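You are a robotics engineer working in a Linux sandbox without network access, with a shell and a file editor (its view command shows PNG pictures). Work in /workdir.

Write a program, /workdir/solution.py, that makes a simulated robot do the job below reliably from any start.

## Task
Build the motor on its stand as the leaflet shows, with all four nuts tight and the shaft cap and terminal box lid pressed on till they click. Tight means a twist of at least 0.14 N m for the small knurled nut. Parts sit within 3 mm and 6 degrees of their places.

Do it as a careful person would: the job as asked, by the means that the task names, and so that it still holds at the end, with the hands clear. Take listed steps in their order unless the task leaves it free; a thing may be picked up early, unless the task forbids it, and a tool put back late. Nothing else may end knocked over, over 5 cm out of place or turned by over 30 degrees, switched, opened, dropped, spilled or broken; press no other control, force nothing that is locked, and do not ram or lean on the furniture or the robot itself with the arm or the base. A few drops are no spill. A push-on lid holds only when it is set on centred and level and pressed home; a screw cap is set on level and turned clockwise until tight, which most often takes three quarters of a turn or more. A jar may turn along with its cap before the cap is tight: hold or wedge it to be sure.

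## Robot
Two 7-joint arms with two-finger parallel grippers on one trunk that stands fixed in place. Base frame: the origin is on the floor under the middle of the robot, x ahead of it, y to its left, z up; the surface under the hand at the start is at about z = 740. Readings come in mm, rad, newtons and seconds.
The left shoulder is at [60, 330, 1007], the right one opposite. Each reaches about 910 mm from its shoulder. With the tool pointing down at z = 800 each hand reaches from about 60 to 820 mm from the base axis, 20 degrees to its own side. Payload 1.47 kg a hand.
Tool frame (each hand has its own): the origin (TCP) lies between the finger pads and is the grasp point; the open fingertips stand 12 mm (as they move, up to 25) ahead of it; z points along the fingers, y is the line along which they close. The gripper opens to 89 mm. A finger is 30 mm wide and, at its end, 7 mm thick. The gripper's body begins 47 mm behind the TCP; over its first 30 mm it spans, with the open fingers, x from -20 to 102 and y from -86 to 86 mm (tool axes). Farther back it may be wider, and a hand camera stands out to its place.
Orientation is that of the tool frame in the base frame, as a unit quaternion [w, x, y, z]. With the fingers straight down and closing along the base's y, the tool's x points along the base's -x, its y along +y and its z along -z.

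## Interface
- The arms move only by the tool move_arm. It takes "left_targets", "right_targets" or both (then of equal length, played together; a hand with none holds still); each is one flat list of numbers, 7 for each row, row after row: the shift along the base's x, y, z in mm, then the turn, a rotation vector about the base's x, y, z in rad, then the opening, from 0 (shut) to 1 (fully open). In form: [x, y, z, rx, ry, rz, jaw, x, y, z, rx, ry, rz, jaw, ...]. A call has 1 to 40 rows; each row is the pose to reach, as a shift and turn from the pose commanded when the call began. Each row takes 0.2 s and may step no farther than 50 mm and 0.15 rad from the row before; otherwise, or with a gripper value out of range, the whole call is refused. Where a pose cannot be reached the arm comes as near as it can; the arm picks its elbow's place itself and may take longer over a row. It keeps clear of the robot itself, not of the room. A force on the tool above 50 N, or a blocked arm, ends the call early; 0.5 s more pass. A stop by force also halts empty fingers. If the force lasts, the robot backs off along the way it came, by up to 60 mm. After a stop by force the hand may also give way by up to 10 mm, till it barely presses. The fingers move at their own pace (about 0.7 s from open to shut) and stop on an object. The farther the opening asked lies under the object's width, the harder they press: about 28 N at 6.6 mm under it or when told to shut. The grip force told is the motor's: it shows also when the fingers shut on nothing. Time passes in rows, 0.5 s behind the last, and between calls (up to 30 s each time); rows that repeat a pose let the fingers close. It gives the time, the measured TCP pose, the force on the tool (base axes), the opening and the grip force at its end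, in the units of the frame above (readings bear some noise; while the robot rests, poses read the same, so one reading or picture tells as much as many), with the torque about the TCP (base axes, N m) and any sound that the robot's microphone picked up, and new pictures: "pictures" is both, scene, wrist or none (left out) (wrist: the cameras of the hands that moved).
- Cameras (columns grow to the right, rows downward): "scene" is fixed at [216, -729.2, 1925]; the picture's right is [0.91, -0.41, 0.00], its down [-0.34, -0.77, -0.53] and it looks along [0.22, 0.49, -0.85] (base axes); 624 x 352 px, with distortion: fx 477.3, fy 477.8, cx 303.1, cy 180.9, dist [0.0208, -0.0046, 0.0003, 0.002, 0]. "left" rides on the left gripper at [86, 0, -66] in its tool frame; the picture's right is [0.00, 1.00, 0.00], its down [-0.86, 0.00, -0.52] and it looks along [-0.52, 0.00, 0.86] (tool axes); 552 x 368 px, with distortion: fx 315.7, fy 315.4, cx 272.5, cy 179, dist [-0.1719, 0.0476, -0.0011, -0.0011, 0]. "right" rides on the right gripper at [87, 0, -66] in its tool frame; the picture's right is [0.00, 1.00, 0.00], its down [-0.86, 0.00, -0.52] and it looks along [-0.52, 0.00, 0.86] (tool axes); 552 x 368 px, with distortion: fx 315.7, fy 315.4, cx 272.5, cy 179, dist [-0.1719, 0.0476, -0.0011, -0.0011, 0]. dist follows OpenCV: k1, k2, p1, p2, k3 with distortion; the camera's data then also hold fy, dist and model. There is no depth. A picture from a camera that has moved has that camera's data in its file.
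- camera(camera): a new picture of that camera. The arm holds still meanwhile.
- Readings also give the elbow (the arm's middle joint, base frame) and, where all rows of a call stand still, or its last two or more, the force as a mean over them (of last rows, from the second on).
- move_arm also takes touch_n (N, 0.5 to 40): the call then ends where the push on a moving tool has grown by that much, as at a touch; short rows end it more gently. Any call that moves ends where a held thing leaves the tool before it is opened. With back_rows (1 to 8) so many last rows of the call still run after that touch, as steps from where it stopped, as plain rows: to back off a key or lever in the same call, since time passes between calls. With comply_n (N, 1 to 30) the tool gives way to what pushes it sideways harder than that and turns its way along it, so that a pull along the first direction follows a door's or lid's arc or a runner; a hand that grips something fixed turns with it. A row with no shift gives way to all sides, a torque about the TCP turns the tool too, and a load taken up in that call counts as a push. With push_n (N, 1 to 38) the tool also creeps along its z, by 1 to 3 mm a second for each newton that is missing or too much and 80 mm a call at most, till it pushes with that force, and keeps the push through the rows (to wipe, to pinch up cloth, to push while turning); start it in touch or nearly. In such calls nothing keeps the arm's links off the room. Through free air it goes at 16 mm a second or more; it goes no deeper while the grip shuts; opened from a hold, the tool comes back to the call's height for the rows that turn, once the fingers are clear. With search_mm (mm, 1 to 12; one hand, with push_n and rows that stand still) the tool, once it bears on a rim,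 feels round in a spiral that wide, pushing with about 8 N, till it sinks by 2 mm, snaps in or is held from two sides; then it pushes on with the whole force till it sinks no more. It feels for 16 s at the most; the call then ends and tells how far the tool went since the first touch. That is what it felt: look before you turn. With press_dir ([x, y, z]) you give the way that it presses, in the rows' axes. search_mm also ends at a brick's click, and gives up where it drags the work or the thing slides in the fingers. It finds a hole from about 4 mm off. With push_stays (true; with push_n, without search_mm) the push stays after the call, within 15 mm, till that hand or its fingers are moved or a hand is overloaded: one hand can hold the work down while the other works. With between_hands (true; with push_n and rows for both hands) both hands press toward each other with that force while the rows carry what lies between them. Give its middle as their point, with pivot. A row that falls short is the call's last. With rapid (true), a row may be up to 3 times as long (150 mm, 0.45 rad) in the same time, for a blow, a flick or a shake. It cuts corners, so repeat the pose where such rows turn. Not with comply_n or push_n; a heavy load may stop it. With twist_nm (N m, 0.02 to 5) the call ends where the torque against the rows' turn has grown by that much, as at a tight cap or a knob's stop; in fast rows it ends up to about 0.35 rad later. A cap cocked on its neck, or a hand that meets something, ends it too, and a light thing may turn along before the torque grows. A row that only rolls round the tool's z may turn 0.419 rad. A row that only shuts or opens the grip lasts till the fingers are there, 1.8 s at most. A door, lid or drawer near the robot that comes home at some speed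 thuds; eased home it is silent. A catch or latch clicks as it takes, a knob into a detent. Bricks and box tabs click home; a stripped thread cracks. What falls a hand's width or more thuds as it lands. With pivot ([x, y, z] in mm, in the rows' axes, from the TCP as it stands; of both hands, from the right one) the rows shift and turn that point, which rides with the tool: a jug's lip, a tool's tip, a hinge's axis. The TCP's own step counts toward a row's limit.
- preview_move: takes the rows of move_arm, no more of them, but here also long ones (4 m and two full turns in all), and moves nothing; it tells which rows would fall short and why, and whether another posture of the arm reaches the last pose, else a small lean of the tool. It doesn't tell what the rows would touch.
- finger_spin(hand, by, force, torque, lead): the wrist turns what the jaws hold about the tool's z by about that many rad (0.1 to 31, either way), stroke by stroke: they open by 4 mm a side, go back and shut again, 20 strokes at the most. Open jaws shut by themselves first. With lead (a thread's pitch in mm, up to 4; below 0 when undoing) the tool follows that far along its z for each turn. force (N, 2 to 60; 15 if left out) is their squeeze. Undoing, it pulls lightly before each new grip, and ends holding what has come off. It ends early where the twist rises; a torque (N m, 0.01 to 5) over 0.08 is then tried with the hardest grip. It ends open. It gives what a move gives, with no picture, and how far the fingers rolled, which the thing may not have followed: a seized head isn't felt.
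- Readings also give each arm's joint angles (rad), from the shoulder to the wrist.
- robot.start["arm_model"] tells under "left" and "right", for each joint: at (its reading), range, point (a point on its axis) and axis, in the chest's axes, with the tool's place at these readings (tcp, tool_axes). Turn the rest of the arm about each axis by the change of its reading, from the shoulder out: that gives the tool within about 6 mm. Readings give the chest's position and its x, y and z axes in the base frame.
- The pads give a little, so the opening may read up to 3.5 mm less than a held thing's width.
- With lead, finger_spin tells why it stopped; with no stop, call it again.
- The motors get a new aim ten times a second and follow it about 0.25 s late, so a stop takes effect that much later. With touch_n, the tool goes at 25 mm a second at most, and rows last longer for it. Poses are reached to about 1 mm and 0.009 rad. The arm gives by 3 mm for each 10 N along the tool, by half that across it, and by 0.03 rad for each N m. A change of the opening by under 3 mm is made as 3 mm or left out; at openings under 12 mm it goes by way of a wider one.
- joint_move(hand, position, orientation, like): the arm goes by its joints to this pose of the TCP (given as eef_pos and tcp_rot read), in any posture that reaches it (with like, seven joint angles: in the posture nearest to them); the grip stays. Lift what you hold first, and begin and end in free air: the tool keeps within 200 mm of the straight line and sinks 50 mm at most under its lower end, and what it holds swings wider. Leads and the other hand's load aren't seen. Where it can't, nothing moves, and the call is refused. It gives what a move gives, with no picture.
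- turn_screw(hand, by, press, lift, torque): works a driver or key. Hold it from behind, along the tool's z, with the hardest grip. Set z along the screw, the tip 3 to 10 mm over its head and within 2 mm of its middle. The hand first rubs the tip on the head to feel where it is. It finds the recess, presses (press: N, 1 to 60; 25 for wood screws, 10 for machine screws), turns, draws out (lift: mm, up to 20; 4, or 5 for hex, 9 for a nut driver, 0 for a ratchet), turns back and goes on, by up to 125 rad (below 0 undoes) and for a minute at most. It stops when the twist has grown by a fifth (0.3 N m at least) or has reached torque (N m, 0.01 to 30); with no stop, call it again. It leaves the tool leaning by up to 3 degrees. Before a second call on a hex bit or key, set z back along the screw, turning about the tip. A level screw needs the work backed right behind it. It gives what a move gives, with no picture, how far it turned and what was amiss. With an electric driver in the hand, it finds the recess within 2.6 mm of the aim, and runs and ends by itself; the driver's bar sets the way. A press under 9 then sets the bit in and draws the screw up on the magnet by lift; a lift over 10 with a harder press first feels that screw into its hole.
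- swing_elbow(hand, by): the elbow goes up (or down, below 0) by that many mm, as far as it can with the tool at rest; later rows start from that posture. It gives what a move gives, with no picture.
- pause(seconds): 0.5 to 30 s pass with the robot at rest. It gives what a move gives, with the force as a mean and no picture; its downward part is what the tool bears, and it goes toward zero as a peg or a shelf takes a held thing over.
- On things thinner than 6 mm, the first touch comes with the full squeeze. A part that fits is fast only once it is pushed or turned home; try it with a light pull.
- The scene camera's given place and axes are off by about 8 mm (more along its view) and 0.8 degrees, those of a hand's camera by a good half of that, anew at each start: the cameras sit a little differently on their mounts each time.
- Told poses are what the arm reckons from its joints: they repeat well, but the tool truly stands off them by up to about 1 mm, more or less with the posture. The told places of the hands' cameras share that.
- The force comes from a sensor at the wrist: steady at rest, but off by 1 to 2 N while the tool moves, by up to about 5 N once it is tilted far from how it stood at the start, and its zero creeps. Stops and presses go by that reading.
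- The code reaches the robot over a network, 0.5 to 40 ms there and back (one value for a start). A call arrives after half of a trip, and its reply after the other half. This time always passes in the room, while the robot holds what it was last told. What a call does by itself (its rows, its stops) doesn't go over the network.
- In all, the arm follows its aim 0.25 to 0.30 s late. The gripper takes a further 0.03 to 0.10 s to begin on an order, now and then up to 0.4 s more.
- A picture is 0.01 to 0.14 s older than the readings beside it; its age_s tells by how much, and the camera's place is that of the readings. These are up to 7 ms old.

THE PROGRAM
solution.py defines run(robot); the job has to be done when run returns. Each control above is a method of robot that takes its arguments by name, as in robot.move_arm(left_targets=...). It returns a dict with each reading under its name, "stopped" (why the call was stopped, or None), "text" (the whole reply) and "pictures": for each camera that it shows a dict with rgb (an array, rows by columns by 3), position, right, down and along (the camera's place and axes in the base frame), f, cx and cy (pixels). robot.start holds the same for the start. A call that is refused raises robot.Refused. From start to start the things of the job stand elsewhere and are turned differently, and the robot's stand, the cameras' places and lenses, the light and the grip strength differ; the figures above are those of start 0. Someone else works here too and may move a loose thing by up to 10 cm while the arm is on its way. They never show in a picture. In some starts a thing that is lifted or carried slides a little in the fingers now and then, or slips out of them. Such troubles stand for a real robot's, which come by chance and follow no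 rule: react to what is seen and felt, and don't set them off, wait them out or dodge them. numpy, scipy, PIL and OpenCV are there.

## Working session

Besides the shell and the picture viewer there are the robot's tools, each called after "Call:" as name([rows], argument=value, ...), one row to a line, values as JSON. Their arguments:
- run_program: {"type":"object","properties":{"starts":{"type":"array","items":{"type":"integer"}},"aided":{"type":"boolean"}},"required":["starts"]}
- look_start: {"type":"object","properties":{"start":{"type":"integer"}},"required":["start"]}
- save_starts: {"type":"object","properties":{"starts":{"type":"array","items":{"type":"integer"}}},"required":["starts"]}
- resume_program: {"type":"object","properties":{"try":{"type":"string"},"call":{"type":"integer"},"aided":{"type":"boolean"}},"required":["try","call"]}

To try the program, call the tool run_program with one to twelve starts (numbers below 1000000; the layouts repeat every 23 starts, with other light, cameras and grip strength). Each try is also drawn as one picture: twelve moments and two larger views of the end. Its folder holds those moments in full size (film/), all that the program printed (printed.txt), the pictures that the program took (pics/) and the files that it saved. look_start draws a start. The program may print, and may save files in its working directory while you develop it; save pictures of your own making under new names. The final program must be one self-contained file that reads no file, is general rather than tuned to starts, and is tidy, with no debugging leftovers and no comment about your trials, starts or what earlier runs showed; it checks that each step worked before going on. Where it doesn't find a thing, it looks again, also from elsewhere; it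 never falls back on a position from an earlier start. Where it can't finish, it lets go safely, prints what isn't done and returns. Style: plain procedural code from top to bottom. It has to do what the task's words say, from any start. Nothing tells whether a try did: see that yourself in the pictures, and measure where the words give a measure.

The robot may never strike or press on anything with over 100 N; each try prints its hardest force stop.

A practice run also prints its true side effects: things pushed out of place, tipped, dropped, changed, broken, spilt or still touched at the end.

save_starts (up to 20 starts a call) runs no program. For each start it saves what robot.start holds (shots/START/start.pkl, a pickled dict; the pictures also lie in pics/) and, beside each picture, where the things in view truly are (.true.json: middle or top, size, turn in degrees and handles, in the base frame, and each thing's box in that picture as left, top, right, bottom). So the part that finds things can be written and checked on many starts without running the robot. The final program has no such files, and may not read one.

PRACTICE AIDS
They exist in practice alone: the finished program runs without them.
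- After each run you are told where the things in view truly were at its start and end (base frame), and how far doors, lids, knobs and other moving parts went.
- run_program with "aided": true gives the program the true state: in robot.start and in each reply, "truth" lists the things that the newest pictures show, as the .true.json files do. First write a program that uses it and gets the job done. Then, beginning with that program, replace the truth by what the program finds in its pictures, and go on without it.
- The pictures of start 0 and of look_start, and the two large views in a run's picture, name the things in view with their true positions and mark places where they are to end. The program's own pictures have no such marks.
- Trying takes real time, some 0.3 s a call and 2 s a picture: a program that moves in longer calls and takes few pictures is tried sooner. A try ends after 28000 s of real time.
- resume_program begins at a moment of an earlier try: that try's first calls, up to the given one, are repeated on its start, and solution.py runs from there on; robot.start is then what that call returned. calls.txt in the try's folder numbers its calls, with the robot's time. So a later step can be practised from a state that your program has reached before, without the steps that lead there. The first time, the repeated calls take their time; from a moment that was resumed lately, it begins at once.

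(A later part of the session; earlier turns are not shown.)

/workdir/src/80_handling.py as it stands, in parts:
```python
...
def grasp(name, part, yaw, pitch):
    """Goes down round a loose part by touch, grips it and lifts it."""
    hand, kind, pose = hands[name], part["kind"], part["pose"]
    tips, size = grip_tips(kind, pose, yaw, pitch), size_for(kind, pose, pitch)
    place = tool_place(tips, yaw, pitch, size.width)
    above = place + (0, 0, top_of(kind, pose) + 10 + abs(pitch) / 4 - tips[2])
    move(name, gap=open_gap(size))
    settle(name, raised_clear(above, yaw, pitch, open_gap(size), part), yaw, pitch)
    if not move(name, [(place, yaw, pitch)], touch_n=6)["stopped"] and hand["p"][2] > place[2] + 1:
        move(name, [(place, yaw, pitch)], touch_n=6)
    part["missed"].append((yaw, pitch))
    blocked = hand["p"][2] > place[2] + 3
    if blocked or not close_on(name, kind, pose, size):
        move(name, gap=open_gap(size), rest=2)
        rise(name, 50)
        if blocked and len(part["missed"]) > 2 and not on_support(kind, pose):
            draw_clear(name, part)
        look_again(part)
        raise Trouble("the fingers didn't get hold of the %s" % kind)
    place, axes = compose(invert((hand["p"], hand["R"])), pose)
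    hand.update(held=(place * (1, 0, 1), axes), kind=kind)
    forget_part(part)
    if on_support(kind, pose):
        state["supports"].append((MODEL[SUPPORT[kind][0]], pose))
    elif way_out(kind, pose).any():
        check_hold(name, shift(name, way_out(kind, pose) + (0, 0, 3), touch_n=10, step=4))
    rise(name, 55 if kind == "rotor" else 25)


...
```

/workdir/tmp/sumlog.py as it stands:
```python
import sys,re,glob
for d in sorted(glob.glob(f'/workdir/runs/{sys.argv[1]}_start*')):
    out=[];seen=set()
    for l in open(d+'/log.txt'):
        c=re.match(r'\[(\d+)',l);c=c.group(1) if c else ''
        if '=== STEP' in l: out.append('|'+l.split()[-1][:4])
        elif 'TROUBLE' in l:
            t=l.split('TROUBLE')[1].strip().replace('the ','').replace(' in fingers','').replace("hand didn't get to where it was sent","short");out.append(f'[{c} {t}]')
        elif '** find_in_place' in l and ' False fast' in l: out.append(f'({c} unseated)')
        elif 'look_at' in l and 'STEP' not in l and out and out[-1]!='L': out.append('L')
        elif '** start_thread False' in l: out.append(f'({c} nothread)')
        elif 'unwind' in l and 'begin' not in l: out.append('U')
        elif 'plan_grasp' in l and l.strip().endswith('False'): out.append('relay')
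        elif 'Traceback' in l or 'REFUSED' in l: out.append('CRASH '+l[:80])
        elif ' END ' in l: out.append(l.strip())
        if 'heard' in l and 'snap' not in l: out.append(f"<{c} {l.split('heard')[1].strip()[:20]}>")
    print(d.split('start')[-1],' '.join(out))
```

Call:
run_program(starts=[413,414,415,416,417,418,419,420,421,422,423,427], aided=true)

```text
start 413: the program ran to its end; ended at 915 s after 550 calls; force stops 0; side effects: none; picture: runs/041_start413/film.png
truly, at the start (base frame, mm): motor flange stand middle [569.0, -71.0, 798.0], turned -91.0 degrees; preload washer middle [474.0, 167.0, 759.0], turned -94.0 degrees; ball bearing middle [394.0, 178.0, 744.0], turned 103.0 degrees; fan motor stator middle [371.0, -33.0, 762.0], turned 78.0 degrees; cage rotor middle [658.0, 163.0, 822.0], turned -69.0 degrees; brass spacer middle [375.0, 133.0, 744.0], turned -63.0 degrees; ball bearing middle [491.0, 264.0, 744.0], turned 172.0 degrees; rear end shield middle [420.0, -174.0, 757.0], turned 134.0 degrees; shaft seal middle [561.0, -347.0, 744.0], turned -174.0 degrees; cooling fan middle [720.0, -217.0, 752.0], turned 16.0 degrees; run capacitor middle [695.0, -22.0, 771.0], turned 144.0 degrees; small knurled nut middle [681.0, -477.0, 750.0], turned -67.0 degrees; small knurled nut middle [358.0, 54.0, 750.0], turned -125.0 degrees; small knurled nut middle [389.0, -302.0, 750.0], turned 17.0 degrees; small knurled nut middle [438.0, -428.0, 750.0], turned 36.0 degrees; shaft cap middle [500.0, -474.0, 747.0], turned 31.0 degrees
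truly, at the end (base frame, mm): motor flange stand middle [569.0, -71.0, 798.0], turned -91.0 degrees; fan motor stator middle [569.0, -69.0, 814.0], turned 180.0 degrees; cage rotor middle [569.0, -68.0, 830.0], turned -15.0 degrees; ball bearing middle [569.0, -69.0, 850.0], turned 164.0 degrees; rear end shield middle [420.0, -185.0, 757.0], turned 132.0 degrees; shaft seal middle [561.0, -347.0, 744.0], turned -174.0 degrees; cooling fan middle [720.0, -217.0, 752.0], turned 16.0 degrees; run capacitor middle [695.0, -22.0, 771.0], turned 144.0 degrees; small knurled nut middle [681.0, -477.0, 750.0], turned -67.0 degrees; small knurled nut middle [358.0, 54.0, 750.0], turned -125.0 degrees; small knurled nut middle [389.0, -302.0, 750.0], turned 17.0 degrees; small knurled nut middle [438.0, -428.0, 750.0], turned 36.0 degrees; shaft cap middle [500.0, -474.0, 747.0], turned 31.0 degrees; terminal box lid middle [546.0, -228.0, 748.0], turned -122.0 degrees; rotor holder middle [658.0, 163.0, 765.0], turned -69.0 degrees; washer rest middle [474.0, 167.0, 749.0], turned -94.0 degrees

start 414: the program ran to its end; ended at 487 s after 237 calls; force stops 0; side effects: none; picture: runs/041_start414/film.png
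truly, at the start (base frame, mm): motor flange stand middle [532.0, -7.0, 798.0], turned -86.0 degrees; preload washer middle [364.0, 53.0, 759.0], turned -65.0 degrees; ball bearing middle [665.0, -63.0, 744.0], turned -139.0 degrees; fan motor stator middle [585.0, 172.0, 762.0], turned 61.0 degrees; cage rotor middle [628.0, 298.0, 822.0], turned -103.0 degrees; brass spacer middle [621.0, 440.0, 744.0], turned 35.0 degrees; ball bearing middle [424.0, 223.0, 744.0], turned 170.0 degrees; rear end shield middle [387.0, -159.0, 757.0], turned -176.0 degrees; shaft seal middle [366.0, -253.0, 744.0], turned 4.0 degrees; cooling fan middle [555.0, -246.0, 752.0], turned 121.0 degrees; run capacitor middle [414.0, -61.0, 771.0], turned -111.0 degrees; small knurled nut middle [528.0, -384.0, 750.0], turned -127.0 degrees; small knurled nut middle [702.0, -213.0, 750.0], turned -128.0 degrees; small knurled nut middle [411.0, -386.0, 750.0], turned -30.0 degrees; small knurled nut middle [350.0, -398.0, 750.0], turned 97.0 degrees; shaft cap middle [459.0, -155.0, 747.0], turned -1.0 degrees
truly, at the end (base frame, mm): motor flange stand middle [532.0, -7.0, 798.0], turned -86.0 degrees; fan motor stator middle [532.0, -6.0, 814.0], turned 4.0 degrees; cage rotor middle [532.0, -6.0, 830.0], turned -116.0 degrees; brass spacer middle [532.0, -5.0, 841.0], turned -9.0 degrees; ball bearing middle [533.0, -6.0, 850.0], turned 143.0 degrees; rear end shield middle [387.0, -159.0, 757.0], turned -176.0 degrees; shaft seal middle [366.0, -253.0, 744.0], turned 4.0 degrees; cooling fan middle [555.0, -246.0, 752.0], turned 121.0 degrees; run capacitor middle [414.0, -61.0, 771.0], turned -111.0 degrees; small knurled nut middle [528.0, -384.0, 750.0], turned -127.0 degrees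; small knurled nut middle [702.0, -213.0, 750.0], turned -128.0 degrees; small knurled nut middle [411.0, -386.0, 750.0], turned -30.0 degrees; small knurled nut middle [350.0, -398.0, 750.0], turned 97.0 degrees; shaft cap middle [459.0, -155.0, 747.0], turned -1.0 degrees; terminal box lid middle [697.0, -151.0, 748.0], turned -142.0 degrees; washer rest middle [364.0, 53.0, 749.0], turned -65.0 degrees

start 415: the program ran to its end; ended at 831 s after 326 calls; force stops 0; side effects: none; picture: runs/041_start415/film.png
truly, at the start (base frame, mm): motor flange stand middle [604.0, 60.0, 798.0], turned -177.0 degrees; preload washer middle [409.0, 127.0, 759.0], turned -83.0 degrees; ball bearing middle [526.0, 325.0, 744.0], turned -94.0 degrees; fan motor stator middle [492.0, 508.0, 762.0], turned 97.0 degrees; cage rotor middle [612.0, 339.0, 822.0], turned -119.0 degrees; brass spacer middle [699.0, 164.0, 744.0], turned -18.0 degrees; ball bearing middle [783.0, 339.0, 744.0], turned -120.0 degrees; rear end shield middle [603.0, -141.0, 757.0], turned 82.0 degrees; shaft seal middle [389.0, 8.0, 744.0], turned 22.0 degrees; cooling fan middle [758.0, -171.0, 752.0], turned 79.0 degrees; run capacitor middle [665.0, 235.0, 771.0], turned -79.0 degrees; small knurled nut middle [509.0, -301.0, 750.0], turned 41.0 degrees; small knurled nut middle [387.0, -238.0, 750.0], turned -65.0 degrees; small knurled nut middle [724.0, -316.0, 750.0], turned -35.0 degrees; small knurled nut middle [444.0, -174.0, 750.0], turned -122.0 degrees; shaft cap middle [386.0, -106.0, 747.0], turned 165.0 degrees
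truly, at the end (base frame, mm): motor flange stand middle [604.0, 60.0, 798.0], turned -177.0 degrees; ball bearing middle [545.0, 335.0, 755.0], turned 123.0 degrees; fan motor stator middle [606.0, 60.0, 814.0], turned 3.0 degrees; cage rotor middle [618.0, 129.0, 795.0], turned -145.0 degrees; brass spacer middle [699.0, 164.0, 744.0], turned -18.0 degrees; ball bearing middle [606.0, 60.0, 794.0], turned -162.0 degrees; rear end shield middle [603.0, -141.0, 757.0], turned 82.0 degrees; shaft seal middle [389.0, 8.0, 744.0], turned 22.0 degrees; cooling fan middle [758.0, -171.0, 752.0], turned 79.0 degrees; run capacitor middle [665.0, 235.0, 771.0], turned -79.0 degrees; small knurled nut middle [509.0, -301.0, 750.0], turned 41.0 degrees; small knurled nut middle [387.0, -238.0, 750.0], turned -65.0 degrees; small knurled nut middle [724.0, -316.0, 750.0], turned -35.0 degrees; small knurled nut middle [444.0, -174.0, 750.0], turned -122.0 degrees; shaft cap middle [386.0, -106.0, 747.0], turned 165.0 degrees; terminal box lid middle [760.0, 148.0, 748.0], turned 100.0 degrees
FAILED STEP rotor dev limit wasn't found wasn't found
Not done: rotor, spacer, bearing, shield, nut, nut, nut, nut, seal, fan, cap, lid, capacitor (dev limit wasn't found wasn't found).

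start 416: the program ran to its end; ended at 1432 s after 1155 calls; force stops 0; side effects: fm rotor is still touched; picture: runs/041_start416/film.png
truly, at the start (base frame, mm): motor flange stand middle [577.0, 16.0, 798.0], turned -91.0 degrees; preload washer middle [458.0, 184.0, 759.0], turned -81.0 degrees; ball bearing middle [725.0, 372.0, 744.0], turned -11.0 degrees; fan motor stator middle [425.0, 37.0, 762.0], turned -64.0 degrees; cage rotor middle [606.0, 185.0, 822.0], turned -90.0 degrees; brass spacer middle [583.0, 330.0, 744.0], turned -159.0 degrees; ball bearing middle [711.0, 260.0, 744.0], turned -49.0 degrees; rear end shield middle [641.0, -170.0, 757.0], turned -175.0 degrees; shaft seal middle [379.0, -396.0, 744.0], turned 61.0 degrees; cooling fan middle [522.0, -366.0, 752.0], turned 5.0 degrees; run capacitor middle [716.0, 65.0, 771.0], turned -172.0 degrees; small knurled nut middle [515.0, -283.0, 750.0], turned 40.0 degrees; small knurled nut middle [690.0, -381.0, 750.0], turned 169.0 degrees; small knurled nut middle [630.0, -299.0, 750.0], turned 89.0 degrees; small knurled nut middle [493.0, -122.0, 750.0], turned 39.0 degrees; shaft cap middle [408.0, -192.0, 747.0], turned 81.0 degrees
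truly, at the end (base frame, mm): motor flange stand middle [577.0, 16.0, 798.0], turned -91.0 degrees; ball bearing middle [725.0, 372.0, 744.0], turned -11.0 degrees; fan motor stator middle [576.0, 18.0, 814.0], turned -91.0 degrees; cage rotor middle [400.0, 410.0, 990.0], turned -14.0 degrees; brass spacer middle [582.0, 331.0, 744.0], turned -160.0 degrees; ball bearing middle [577.0, 18.0, 794.0], turned -46.0 degrees; rear end shield middle [641.0, -170.0, 757.0], turned -175.0 degrees; shaft seal middle [379.0, -396.0, 744.0], turned 61.0 degrees; cooling fan middle [522.0, -366.0, 752.0], turned 5.0 degrees; run capacitor middle [795.0, 73.0, 774.0], turned -146.0 degrees; small knurled nut middle [515.0, -283.0, 750.0], turned 40.0 degrees; small knurled nut middle [690.0, -381.0, 750.0], turned 169.0 degrees; small knurled nut middle [630.0, -299.0, 750.0], turned 89.0 degrees; small knurled nut middle [493.0, -122.0, 750.0], turned 39.0 degrees; shaft cap middle [408.0, -192.0, 747.0], turned 81.0 degrees; terminal box lid middle [741.0, -56.0, 748.0], turned -140.0 degrees
FAILED STEP rotor the rotor can't be put down
Not done: rotor, spacer, bearing, shield, nut, nut, nut, nut, seal, fan, cap, lid, capacitor (the rotor can't be put down).

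start 417: the program ran to its end; ended at 810 s after 330 calls; force stops 0; side effects: none; picture: runs/041_start417/film.png
truly, at the start (base frame, mm): motor flange stand middle [716.0, 106.0, 798.0], turned 5.0 degrees; preload washer middle [469.0, 285.0, 759.0], turned -84.0 degrees; ball bearing middle [501.0, 141.0, 744.0], turned -100.0 degrees; fan motor stator middle [609.0, 268.0, 762.0], turned -149.0 degrees; cage rotor middle [785.0, 438.0, 822.0], turned -77.0 degrees; brass spacer middle [528.0, 407.0, 744.0], turned 170.0 degrees; ball bearing middle [620.0, 492.0, 744.0], turned -146.0 degrees; rear end shield middle [530.0, 29.0, 757.0], turned -14.0 degrees; shaft seal middle [425.0, -36.0, 744.0], turned -24.0 degrees; cooling fan middle [700.0, -137.0, 752.0], turned 42.0 degrees; run capacitor middle [693.0, 442.0, 771.0], turned -42.0 degrees; small knurled nut middle [564.0, 133.0, 750.0], turned -46.0 degrees; small knurled nut middle [513.0, -187.0, 750.0], turned -87.0 degrees; small knurled nut middle [452.0, 133.0, 750.0], turned -129.0 degrees; small knurled nut middle [585.0, -163.0, 750.0], turned -43.0 degrees; shaft cap middle [500.0, -74.0, 747.0], turned 164.0 degrees
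truly, at the end (base frame, mm): motor flange stand middle [689.0, 117.0, 798.0], turned -11.0 degrees; fan motor stator middle [687.0, 117.0, 814.0], turned -11.0 degrees; cage rotor middle [698.0, 346.0, 762.0], turned -173.0 degrees; brass spacer middle [528.0, 407.0, 744.0], turned 170.0 degrees; ball bearing middle [620.0, 492.0, 744.0], turned -146.0 degrees; rear end shield middle [530.0, 29.0, 757.0], turned -14.0 degrees; shaft seal middle [425.0, -36.0, 744.0], turned -24.0 degrees; cooling fan middle [700.0, -137.0, 752.0], turned 42.0 degrees; run capacitor middle [693.0, 442.0, 771.0], turned -42.0 degrees; small knurled nut middle [564.0, 133.0, 750.0], turned -46.0 degrees; small knurled nut middle [513.0, -187.0, 750.0], turned -87.0 degrees; small knurled nut middle [452.0, 133.0, 750.0], turned -129.0 degrees; small knurled nut middle [585.0, -163.0, 750.0], turned -43.0 degrees; shaft cap middle [500.0, -74.0, 747.0], turned 164.0 degrees; washer rest middle [469.0, 285.0, 749.0], turned -84.0 degrees; red pole coil middle [625.0, -574.0, 752.0], turned 0.0 degrees
FAILED STEP rotor dev limit wasn't found wasn't found
Not done: rotor, spacer, bearing, shield, nut, nut, nut, nut, seal, fan, cap, lid, capacitor (dev limit wasn't found wasn't found).

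start 418: the program ran to its end; ended at 398 s after 216 calls; force stops 0; side effects: none; picture: runs/041_start418/film.png
truly, at the start (base frame, mm): motor flange stand middle [580.0, 18.0, 798.0], turned -96.0 degrees; preload washer middle [461.0, 245.0, 759.0], turned -88.0 degrees; ball bearing middle [522.0, 347.0, 744.0], turned 135.0 degrees; fan motor stator middle [522.0, 457.0, 762.0], turned -158.0 degrees; cage rotor middle [566.0, 214.0, 822.0], turned -124.0 degrees; brass spacer middle [436.0, 156.0, 744.0], turned 39.0 degrees; ball bearing middle [418.0, -33.0, 744.0], turned -169.0 degrees; rear end shield middle [515.0, -288.0, 757.0], turned -59.0 degrees; shaft seal middle [690.0, -57.0, 744.0], turned -64.0 degrees; cooling fan middle [635.0, -199.0, 752.0], turned 171.0 degrees; run capacitor middle [660.0, 190.0, 771.0], turned -118.0 degrees; small knurled nut middle [374.0, 176.0, 750.0], turned 12.0 degrees; small knurled nut middle [388.0, -270.0, 750.0], turned -116.0 degrees; small knurled nut middle [588.0, -383.0, 750.0], turned 4.0 degrees; small knurled nut middle [426.0, -89.0, 750.0], turned -20.0 degrees; shaft cap middle [650.0, -339.0, 747.0], turned -4.0 degrees
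truly, at the end (base frame, mm): motor flange stand middle [580.0, 18.0, 798.0], turned -96.0 degrees; ball bearing middle [581.0, 20.0, 850.0], turned 98.0 degrees; fan motor stator middle [581.0, 20.0, 814.0], turned 84.0 degrees; cage rotor middle [581.0, 20.0, 830.0], turned -96.0 degrees; rear end shield middle [515.0, -288.0, 757.0], turned -59.0 degrees; shaft seal middle [690.0, -57.0, 744.0], turned -64.0 degrees; cooling fan middle [635.0, -199.0, 752.0], turned 171.0 degrees; run capacitor middle [660.0, 190.0, 771.0], turned -118.0 degrees; small knurled nut middle [374.0, 176.0, 750.0], turned 12.0 degrees; small knurled nut middle [388.0, -270.0, 750.0], turned -116.0 degrees; small knurled nut middle [588.0, -383.0, 750.0], turned 4.0 degrees; small knurled nut middle [426.0, -89.0, 750.0], turned -20.0 degrees; terminal box lid middle [506.0, -155.0, 748.0], turned -110.0 degrees; rotor holder middle [569.0, 219.0, 765.0], turned -127.0 degrees; leaflet middle [874.0, 66.0, 873.0], turned -89.0 degrees; washer rest middle [461.0, 245.0, 749.0], turned -88.0 degrees

start 419: the program ran to its end; ended at 572 s after 284 calls; force stops 0; side effects: none; picture: runs/041_start419/film.png
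truly, at the start (base frame, mm): motor flange stand middle [514.0, 19.0, 798.0], turned 160.0 degrees; preload washer middle [437.0, 203.0, 759.0], turned -95.0 degrees; ball bearing middle [609.0, 201.0, 744.0], turned -114.0 degrees; fan motor stator middle [520.0, 476.0, 762.0], turned 32.0 degrees; cage rotor middle [706.0, 377.0, 822.0], turned -105.0 degrees; brass spacer middle [511.0, 365.0, 744.0], turned -28.0 degrees; ball bearing middle [686.0, 108.0, 744.0], turned -83.0 degrees; rear end shield middle [524.0, -198.0, 757.0], turned -162.0 degrees; shaft seal middle [575.0, -108.0, 744.0], turned -6.0 degrees; cooling fan middle [498.0, -337.0, 752.0], turned 150.0 degrees; run capacitor middle [633.0, -165.0, 771.0], turned 20.0 degrees; small knurled nut middle [636.0, -216.0, 750.0], turned 80.0 degrees; small knurled nut middle [682.0, -253.0, 750.0], turned 98.0 degrees; small knurled nut middle [406.0, -171.0, 750.0], turned 168.0 degrees; small knurled nut middle [384.0, -128.0, 750.0], turned 152.0 degrees; shaft cap middle [735.0, -273.0, 747.0], turned -73.0 degrees
truly, at the end (base frame, mm): motor flange stand middle [514.0, 19.0, 798.0], turned 160.0 degrees; ball bearing middle [515.0, 18.0, 850.0], turned 58.0 degrees; fan motor stator middle [515.0, 18.0, 814.0], turned 70.0 degrees; cage rotor middle [516.0, 19.0, 830.0], turned -35.0 degrees; rear end shield middle [524.0, -198.0, 757.0], turned -162.0 degrees; shaft seal middle [575.0, -108.0, 744.0], turned -6.0 degrees; cooling fan middle [498.0, -337.0, 752.0], turned 150.0 degrees; run capacitor middle [633.0, -165.0, 771.0], turned 20.0 degrees; small knurled nut middle [636.0, -216.0, 750.0], turned 80.0 degrees; small knurled nut middle [682.0, -253.0, 750.0], turned 98.0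 degrees; small knurled nut middle [406.0, -171.0, 750.0], turned 168.0 degrees; small knurled nut middle [384.0, -128.0, 750.0], turned 152.0 degrees; shaft cap middle [735.0, -273.0, 747.0], turned -73.0 degrees; terminal box lid middle [728.0, -129.0, 748.0], turned -167.0 degrees; washer rest middle [437.0, 203.0, 749.0], turned -95.0 degrees; leaflet middle [909.0, 56.0, 873.0], turned -91.0 degrees

start 420: the program ran to its end; ended at 830 s after 331 calls; force stops 0; side effects: none; picture: runs/041_start420/film.png
truly, at the start (base frame, mm): motor flange stand middle [491.0, 55.0, 798.0], turned 89.0 degrees; preload washer middle [418.0, 206.0, 759.0], turned -96.0 degrees; ball bearing middle [518.0, 224.0, 744.0], turned -90.0 degrees; fan motor stator middle [484.0, 476.0, 762.0], turned -78.0 degrees; cage rotor middle [608.0, 371.0, 822.0], turned -95.0 degrees; brass spacer middle [379.0, 284.0, 744.0], turned 46.0 degrees; ball bearing middle [584.0, 242.0, 744.0], turned 160.0 degrees; rear end shield middle [573.0, -118.0, 757.0], turned -83.0 degrees; shaft seal middle [432.0, -201.0, 744.0], turned -84.0 degrees; cooling fan middle [693.0, -272.0, 752.0], turned -8.0 degrees; run capacitor middle [734.0, -119.0, 771.0], turned 44.0 degrees; small knurled nut middle [614.0, 108.0, 750.0], turned -65.0 degrees; small knurled nut middle [488.0, -139.0, 750.0], turned -91.0 degrees; small knurled nut middle [514.0, -305.0, 750.0], turned 147.0 degrees; small knurled nut middle [582.0, -234.0, 750.0], turned 70.0 degrees; shaft cap middle [461.0, -282.0, 747.0], turned 84.0 degrees
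truly, at the end (base frame, mm): motor flange stand middle [491.0, 55.0, 798.0], turned 89.0 degrees; fan motor stator middle [492.0, 54.0, 814.0], turned 179.0 degrees; cage rotor middle [700.0, 50.0, 761.0], turned -162.0 degrees; brass spacer middle [379.0, 284.0, 744.0], turned 46.0 degrees; ball bearing middle [584.0, 242.0, 744.0], turned 160.0 degrees; rear end shield middle [573.0, -118.0, 757.0], turned -83.0 degrees; cooling fan middle [693.0, -272.0, 752.0], turned -8.0 degrees; run capacitor middle [734.0, -119.0, 771.0], turned 43.0 degrees; small knurled nut middle [614.0, 108.0, 750.0], turned -65.0 degrees; small knurled nut middle [514.0, -305.0, 750.0], turned 147.0 degrees; small knurled nut middle [582.0, -234.0, 750.0], turned 70.0 degrees; shaft cap middle [461.0, -282.0, 747.0], turned 84.0 degrees; terminal box lid middle [725.0, 206.0, 748.0], turned 135.0 degrees; rotor holder middle [607.0, 371.0, 765.0], turned -95.0 degrees; short stepped mandrel middle [560.0, 620.0, 793.0], turned -90.0 degrees; washer rest middle [418.0, 206.0, 749.0], turned -96.0 degrees
FAILED STEP rotor dev limit wasn't found wasn't found
Not done: rotor, spacer, bearing, shield, nut, nut, nut, nut, seal, fan, cap, lid, capacitor (dev limit wasn't found wasn't found).

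start 421: the program ran to its end; ended at 438 s after 249 calls; force stops 0; side effects: none; picture: runs/041_start421/film.png
truly, at the start (base frame, mm): motor flange stand middle [630.0, -12.0, 798.0], turned -90.0 degrees; preload washer middle [494.0, 131.0, 759.0], turned -93.0 degrees; ball bearing middle [525.0, 31.0, 744.0], turned 105.0 degrees; fan motor stator middle [600.0, 159.0, 762.0], turned -80.0 degrees; cage rotor middle [688.0, 272.0, 822.0], turned -87.0 degrees; brass spacer middle [810.0, 169.0, 744.0], turned -101.0 degrees; ball bearing middle [461.0, 66.0, 744.0], turned -108.0 degrees; rear end shield middle [564.0, -188.0, 757.0], turned 19.0 degrees; shaft seal middle [725.0, -156.0, 744.0], turned 1.0 degrees; cooling fan middle [807.0, -341.0, 752.0], turned -77.0 degrees; run capacitor middle [710.0, 145.0, 771.0], turned 125.0 degrees; small knurled nut middle [698.0, -194.0, 750.0], turned 88.0 degrees; small knurled nut middle [647.0, -296.0, 750.0], turned -140.0 degrees; small knurled nut middle [494.0, -96.0, 750.0], turned 40.0 degrees; small knurled nut middle [527.0, -289.0, 750.0], turned 128.0 degrees; shaft cap middle [496.0, -364.0, 747.0], turned 158.0 degrees
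truly, at the end (base frame, mm): motor flange stand middle [630.0, -12.0, 798.0], turned -90.0 degrees; fan motor stator middle [630.0, -10.0, 814.0], turned -90.0 degrees; cage rotor middle [630.0, -10.0, 830.0], turned 135.0 degrees; ball bearing middle [631.0, -10.0, 850.0], turned -132.0 degrees; rear end shield middle [564.0, -188.0, 757.0], turned 19.0 degrees; shaft seal middle [725.0, -156.0, 744.0], turned 1.0 degrees; cooling fan middle [807.0, -341.0, 752.0], turned -77.0 degrees; run capacitor middle [710.0, 145.0, 771.0], turned 125.0 degrees; small knurled nut middle [698.0, -194.0, 750.0], turned 88.0 degrees; small knurled nut middle [647.0, -296.0, 750.0], turned -140.0 degrees; small knurled nut middle [494.0, -96.0, 750.0], turned 40.0 degrees; small knurled nut middle [527.0, -289.0, 750.0], turned 128.0 degrees; shaft cap middle [496.0, -364.0, 747.0], turned 158.0 degrees; terminal box lid middle [799.0, 109.0, 748.0], turned -97.0 degrees; washer rest middle [485.0, 144.0, 749.0], turned -92.0 degrees; rotor holder middle [688.0, 272.0, 765.0], turned -87.0 degrees

start 422: the program ran to its end; ended at 522 s after 246 calls; force stops 0; side effects: none; picture: runs/041_start422/film.png
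truly, at the start (base frame, mm): motor flange stand middle [582.0, 52.0, 798.0], turned -8.0 degrees; preload washer middle [495.0, 259.0, 759.0], turned -126.0 degrees; ball bearing middle [623.0, 365.0, 744.0], turned -174.0 degrees; fan motor stator middle [724.0, 198.0, 762.0], turned -105.0 degrees; cage rotor middle [746.0, 350.0, 822.0], turned -53.0 degrees; brass spacer middle [736.0, 115.0, 744.0], turned 123.0 degrees; ball bearing middle [533.0, 364.0, 744.0], turned 93.0 degrees; rear end shield middle [766.0, -19.0, 757.0], turned -10.0 degrees; shaft seal middle [508.0, -157.0, 744.0], turned 163.0 degrees; cooling fan middle [684.0, -327.0, 752.0], turned 24.0 degrees; run capacitor middle [599.0, 185.0, 771.0], turned 133.0 degrees; small knurled nut middle [594.0, -164.0, 750.0], turned -52.0 degrees; small knurled nut middle [454.0, -186.0, 750.0], turned -116.0 degrees; small knurled nut middle [707.0, -199.0, 750.0], turned -121.0 degrees; small knurled nut middle [503.0, -265.0, 750.0], turned 112.0 degrees; shaft cap middle [804.0, -259.0, 747.0], turned -167.0 degrees
truly, at the end (base frame, mm): motor flange stand middle [582.0, 52.0, 798.0], turned -8.0 degrees; fan motor stator middle [580.0, 52.0, 814.0], turned 173.0 degrees; cage rotor middle [579.0, 51.0, 830.0], turned 172.0 degrees; ball bearing middle [580.0, 51.0, 850.0], turned 30.0 degrees; rear end shield middle [766.0, -19.0, 757.0], turned -10.0 degrees; shaft seal middle [508.0, -157.0, 744.0], turned 163.0 degrees; cooling fan middle [684.0, -327.0, 752.0], turned 24.0 degrees; run capacitor middle [633.0, 222.0, 755.0], turned 157.0 degrees; small knurled nut middle [594.0, -164.0, 750.0], turned -52.0 degrees; small knurled nut middle [454.0, -186.0, 750.0], turned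 -116.0 degrees; small knurled nut middle [707.0, -199.0, 750.0], turned -121.0 degrees; small knurled nut middle [503.0, -265.0, 750.0], turned 112.0 degrees; shaft cap middle [804.0, -259.0, 747.0], turned -167.0 degrees; terminal box lid middle [624.0, -84.0, 748.0], turned -41.0 degrees; washer rest middle [495.0, 259.0, 749.0], turned -126.0 degrees; leaflet middle [938.0, 75.0, 873.0], turned -91.0 degrees

start 423: the program ran to its end; ended at 979 s after 479 calls; force stops 24, the hardest at 68 N; side effects: fm rotor is still touched; picture: runs/041_start423/film.png
truly, at the start (base frame, mm): motor flange stand middle [428.0, 2.0, 798.0], turned -87.0 degrees; preload washer middle [285.0, 201.0, 759.0], turned -79.0 degrees; ball bearing middle [314.0, -34.0, 744.0], turned -57.0 degrees; fan motor stator middle [396.0, 190.0, 762.0], turned -97.0 degrees; cage rotor middle [519.0, 219.0, 822.0], turned -124.0 degrees; brass spacer middle [374.0, 307.0, 744.0], turned -107.0 degrees; ball bearing middle [242.0, 88.0, 744.0], turned 16.0 degrees; rear end shield middle [603.0, -326.0, 757.0], turned -117.0 degrees; shaft seal middle [227.0, -83.0, 744.0], turned -92.0 degrees; cooling fan middle [424.0, -367.0, 752.0], turned 178.0 degrees; run capacitor middle [558.0, -152.0, 771.0], turned 4.0 degrees; small knurled nut middle [312.0, -204.0, 750.0], turned 81.0 degrees; small knurled nut middle [555.0, 98.0, 750.0], turned 18.0 degrees; small knurled nut middle [349.0, -339.0, 750.0], turned 33.0 degrees; small knurled nut middle [270.0, -385.0, 750.0], turned 61.0 degrees; shaft cap middle [288.0, -91.0, 747.0], turned 138.0 degrees
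truly, at the end (base frame, mm): motor flange stand middle [428.0, 2.0, 798.0], turned -87.0 degrees; fan motor stator middle [428.0, 4.0, 814.0], turned -177.0 degrees; cage rotor middle [400.0, -420.0, 992.0], turned -101.0 degrees; brass spacer middle [374.0, 307.0, 744.0], turned -107.0 degrees; ball bearing middle [242.0, 88.0, 744.0], turned 16.0 degrees; rear end shield middle [603.0, -326.0, 757.0], turned -117.0 degrees; shaft seal middle [227.0, -83.0, 744.0], turned -92.0 degrees; cooling fan middle [424.0, -367.0, 752.0], turned 178.0 degrees; run capacitor middle [542.0, -147.0, 771.0], turned 25.0 degrees; small knurled nut middle [329.0, -209.0, 750.0], turned 72.0 degrees; small knurled nut middle [551.0, 99.0, 750.0], turned 15.0 degrees; small knurled nut middle [349.0, -339.0, 750.0], turned 33.0 degrees; small knurled nut middle [270.0, -385.0, 750.0], turned 61.0 degrees; shaft cap middle [292.0, -100.0, 747.0], turned 178.0 degrees; terminal box lid middle [488.0, -215.0, 748.0], turned 161.0 degrees; rotor holder middle [519.0, 219.0, 765.0], turned -124.0 degrees
FAILED STEP rotor the right hand didn't get to where it was sent
Not done: rotor, spacer, bearing, shield, nut, nut, nut, nut, seal, fan, cap, lid, capacitor (the right hand didn't get to where it was sent).

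start 427: the program ran to its end; ended at 1240 s after 588 calls; force stops 0; side effects: none; picture: runs/041_start427/film.png
truly, at the start (base frame, mm): motor flange stand middle [555.0, -3.0, 798.0], turned -97.0 degrees; preload washer middle [471.0, 194.0, 759.0], turned -69.0 degrees; ball bearing middle [548.0, 145.0, 744.0], turned -58.0 degrees; fan motor stator middle [446.0, 432.0, 762.0], turned 22.0 degrees; cage rotor middle [632.0, 210.0, 822.0], turned -81.0 degrees; brass spacer middle [418.0, -93.0, 744.0], turned -4.0 degrees; ball bearing middle [333.0, 183.0, 744.0], turned -148.0 degrees; rear end shield middle [479.0, -179.0, 757.0], turned 5.0 degrees; shaft seal middle [342.0, -245.0, 744.0], turned 158.0 degrees; cooling fan middle [613.0, -329.0, 752.0], turned -46.0 degrees; run capacitor middle [381.0, 71.0, 771.0], turned 137.0 degrees; small knurled nut middle [704.0, -121.0, 750.0], turned -38.0 degrees; small knurled nut middle [521.0, -456.0, 750.0], turned 2.0 degrees; small knurled nut middle [459.0, -379.0, 750.0], turned 107.0 degrees; small knurled nut middle [500.0, -254.0, 750.0], turned 101.0 degrees; shaft cap middle [698.0, -244.0, 747.0], turned -62.0 degrees
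truly, at the end (base frame, mm): motor flange stand middle [555.0, -3.0, 798.0], turned -97.0 degrees; preload washer middle [481.0, 84.0, 741.0], turned -49.0 degrees; fan motor stator middle [556.0, -1.0, 814.0], turned -7.0 degrees; cage rotor middle [556.0, -1.0, 829.0], turned -55.0 degrees; brass spacer middle [556.0, -1.0, 840.0], turned -8.0 degrees; ball bearing middle [555.0, -1.0, 848.0], turned -160.0 degrees; rear end shield middle [479.0, -179.0, 757.0], turned 5.0 degrees; shaft seal middle [342.0, -245.0, 744.0], turned 158.0 degrees; cooling fan middle [613.0, -329.0, 752.0], turned -46.0 degrees; run capacitor middle [381.0, 71.0, 771.0], turned 137.0 degrees; small knurled nut middle [704.0, -121.0, 750.0], turned -38.0 degrees; small knurled nut middle [521.0, -456.0, 750.0], turned 2.0 degrees; small knurled nut middle [459.0, -379.0, 750.0], turned 107.0 degrees; small knurled nut middle [500.0, -254.0, 750.0], turned 101.0 degrees; shaft cap middle [698.0, -244.0, 747.0], turned -62.0 degrees; terminal box lid middle [696.0, -43.0, 748.0], turned -107.0 degrees
FAILED STEP washer dev limit wasn't found wasn't found
```

```bash
cd /workdir; python3 tmp/sumlog.py 041 | sed "s/ slipped out of fingers/ slip/g; s/fingers didn't get hold of/nohold/g" | cut -c1-520
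```

```text
413 |wash |bear |stat relay |roto [112 drop rotor h70 s110] [113 rotor slip] U [224 rotor doesn't go in] [251 rotor can't be put down] [251 rotor can't be put down] [279 rotor can't be put down] [279 rotor can't be put down] [308 rotor can't be put down] [308 rotor can't be put down] [335 rotor can't be put down] [335 rotor can't be put down] [363 rotor can't be put down] [363 rotor can't be put down] [388 rotor can't be put down] [388 rotor can't be put down] [416 rotor can't be put down] [416 rotor can't be put d
414 |wash |bear [62 drop bearing h131 s1] [63 bearing slip] (67 unseated) |stat |roto [119 drop rotor h70 s192] [120 rotor slip] relay [147 nohold rotor] [165 nohold rotor] [184 nohold rotor] |spac |bear [237 t487 w807] END 6 rss 332
415 |wash |bear [60 drop bearing h131 s1] [61 bearing slip] (65 unseated) relay |stat |roto [139 drop rotor h110 s71] [140 rotor slip] [189 nohold rotor] U [207 nohold rotor] [223 nohold rotor] U [249 nohold rotor] [271 nohold rotor] U [293 nohold rotor] U U [323 nohold rotor] [326 t831 w1306] END 3 rss 332
416 |wash |bear <61 : thud> [61 drop bearing h128 s0] [62 bearing slip] (66 unseated) relay |stat |roto [139 drop rotor h130 s73] [140 rotor slip] [230 rotor doesn't go in] [333 rotor doesn't go in] [356 rotor can't be put down] [356 rotor can't be put down] [386 rotor can't be put down] [386 rotor can't be put down] [415 rotor can't be put down] [415 rotor can't be put down] [444 rotor can't be put down] [444 rotor can't be put down] [474 rotor can't be put down] [474 rotor can't be put down] [499 rotor can't be p
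417 |wash |bear |stat |roto [140 drop rotor h71 s170] [141 rotor slip] relay [184 nohold rotor] relay [229 nohold rotor] relay [245 nohold rotor] relay [261 nohold rotor] [282 nohold rotor] [306 nohold rotor] [327 nohold rotor] [330 t810 w1280] END 3 rss 389
418 |wash |bear [67 drop bearing h131 s1] [68 bearing slip] (72 unseated) |stat |roto [125 drop rotor h70 s164] [126 rotor slip] |spac <174 : thud> [174 drop spacer h177 s1] [175 spacer slip] (177 unseated) |bear [216 t398 w670] END 6 rss 331
419 |wash |bear |stat |roto [97 drop rotor h70 s95] [98 rotor slip] relay |spac <158 : thud> [158 drop spacer h176 s1] [159 spacer slip] (161 unseated) |bear <190 : thud> [190 drop bearing h177 s0] [191 bearing slip] (193 unseated) relay [217 nohold bearing] relay [233 nohold bearing] relay [244 bearing slip] relay [284 t572 w859] END 6 rss 334
420 |wash [48 drop washer h135 s0] [49 washer slip] (53 unseated) U [83 nohold washer] |bear |stat |roto [150 drop rotor h70 s188] [151 rotor slip] relay [197 nohold rotor] relay [213 nohold rotor] relay [229 nohold rotor] [252 nohold rotor] U [280 nohold rotor] [304 nohold rotor] U [328 nohold rotor] [331 t830 w1268] END 3 rss 333
421 |wash |bear |stat |roto [99 drop rotor h71 s177] [100 rotor slip] U |spac relay |bear [223 drop bearing h177 s1] [224 bearing slip] (226 unseated) [249 t438 w748] END 6 rss 334
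422 |wash |bear [74 nohold bearing] [85 drop bearing h88 s1] [86 bearing slip] (90 unseated) relay |stat |roto [160 drop rotor h132 s73] [161 rotor slip] U [193 nohold rotor] |spac |bear [246 t522 w815] END 6 rss 333
423 |wash |bear |stat |roto [108 drop rotor h109 s74] [109 rotor slip] U U U relay [222 nohold rotor] relay U [252 nohold rotor] [331 rotor doesn't go in] [365 rotor can't be put down] [365 rotor can't be put down] [394 rotor can't be put down] [394 rotor can't be put down] [423 rotor can't be put down] [423 rotor can't be put down] [454 rotor can't be put down] [454 rotor can't be put down] [455 right short] [455 right short] [456 right short] [456 right short] [457 right short] [457 right short] [458 right short]
427 |wash <44 : thud> [44 drop washer h133 s0] [45 washer slip] (49 unseated) U [77 nohold washer] [93 nohold washer] [116 nohold washer] [129 washer slip] U U [157 washer slip] [181 washer slip] U [210 washer slip] U [244 nohold washer] [266 nohold washer] [287 nohold washer] [308 nohold washer] U [336 nohold washer] [362 nohold washer] |bear |stat |roto [409 drop rotor h70 s143] [410 rotor slip] [497 rotor doesn't go in] |spac |bear [560 drop bearing h178 s1] [561 bearing slip] (563 unseated) U [588 t1240 w1796] 
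```

```bash
cd /workdir; ls; ls tmp | head -80; wc -l src/*.py; cat tmp/inject.py
```

```text
__pycache__
pics
runs
shots
solution.py
src
start0
tmp
a.png
b.png
ba.py
base.py
c5
c6
cal.py
clean_v1.py
clean_v2.py
col.py
cr.py
d0.txt
d1.txt
det.py
det0.txt
det1.txt
det2.py
det3.py
ds.py
e0.txt
e1.py
e1.txt
e2.py
e3.py
e4.py
e5.py
e6.py
e7.py
e8.py
ed1.py
edge.py
exs.py
f.txt
f0.txt
f1.txt
final.py
h0.png
h1.png
h11.png
h3.png
h7.png
h8.png
inject.py
inject_drops.py
inject_drops2.py
inject_off.py
inject_rand.py
inject_washer.py
lay.py
lg.py
m0.png
m1.png
m2.png
mk.sh
mon.py
mont.py
mounts.pkl
need.py
o.jpg
o2.jpg
plan.py
plan2.py
pm.py
rep.py
sheet.py
slips.py
src_016
src_v1
src_v2
stat.py
sumlog.py
t1.py
t10.py
t11.py
t12.py
t13.py
t14.py
t15.py
t16.py
t17.py
   15 src/00_head.py
  153 src/10_geometry.py
   79 src/20_models.py
  232 src/30_motion.py
  186 src/40_vision.py
  290 src/50_finding.py
  260 src/60_survey.py
  231 src/70_planning.py
  359 src/80_handling.py
   90 src/90_job.py
  128 src/dev.py
 2023 total
import random
RND=random.Random(START)
DEV['goon']=True;DEV['cap']=2500;DEV['stop']=6
DROPS={i:1. for i in (0,1,4,5) if RND.random()<(0.25 if i==0 else 0.5)};DROPS[3]=RND.random()
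_travel=travel;_call=call
def call(control,**kw):
    if 'openlast' in DEV:
        key=[k for k in kw if 'targets' in k][0];rows=np.array(kw[key]).reshape(-1,7)
        rows[-3:,6]=DEV.pop('openlast');kw[key]=rows.ravel().tolist()
    return _call(control,**kw)
def travel(name,place,yaw,pitch,gap=None,within=8.):
    h=hands[name]
    if h['held'] and state['done'] in DROPS:
        f=DROPS.pop(state['done'])
        R=route(name,place,yaw,pitch,25.)
        if len(R)>3:
            P=np.array([h['p']]+[r[0] for r in R]);S=np.cumsum(np.linalg.norm(np.diff(P,axis=0),axis=1))
            D=60+f*(min(450,S[-1]-10)-60) if f<1 else S[-1]-RND.uniform(0,9);k=int(np.searchsorted(S,D))
            if k>8: move(name,R[:k-4],step=28)
            DEV['openlast']=min(h['gap']+8,88.8)/88.8
            move(name,R[(k-4 if k>8 else 0):k+1],step=28)
            p=held_pose(name)[0];log('INJECT TROUBLE drop',h['kind'],f'h{p[2]-740:.0f} s{apart(p,state["stand"][0]):.0f}')
            check_hold(name,move(name,gap=h['jaw']*FULL_GAP,rest=2))
    return _travel(name,place,yaw,pitch,gap,within)
_bring=bring
def bring(step):
    DEV['br',state['done']]=DEV.get(('br',state['done']),0)+1
    if DEV['br',state['done']]>(14 if step.kind=='washer' else 8): raise Trouble("dev limit wasn't found wasn't found")
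    _bring(step)
```

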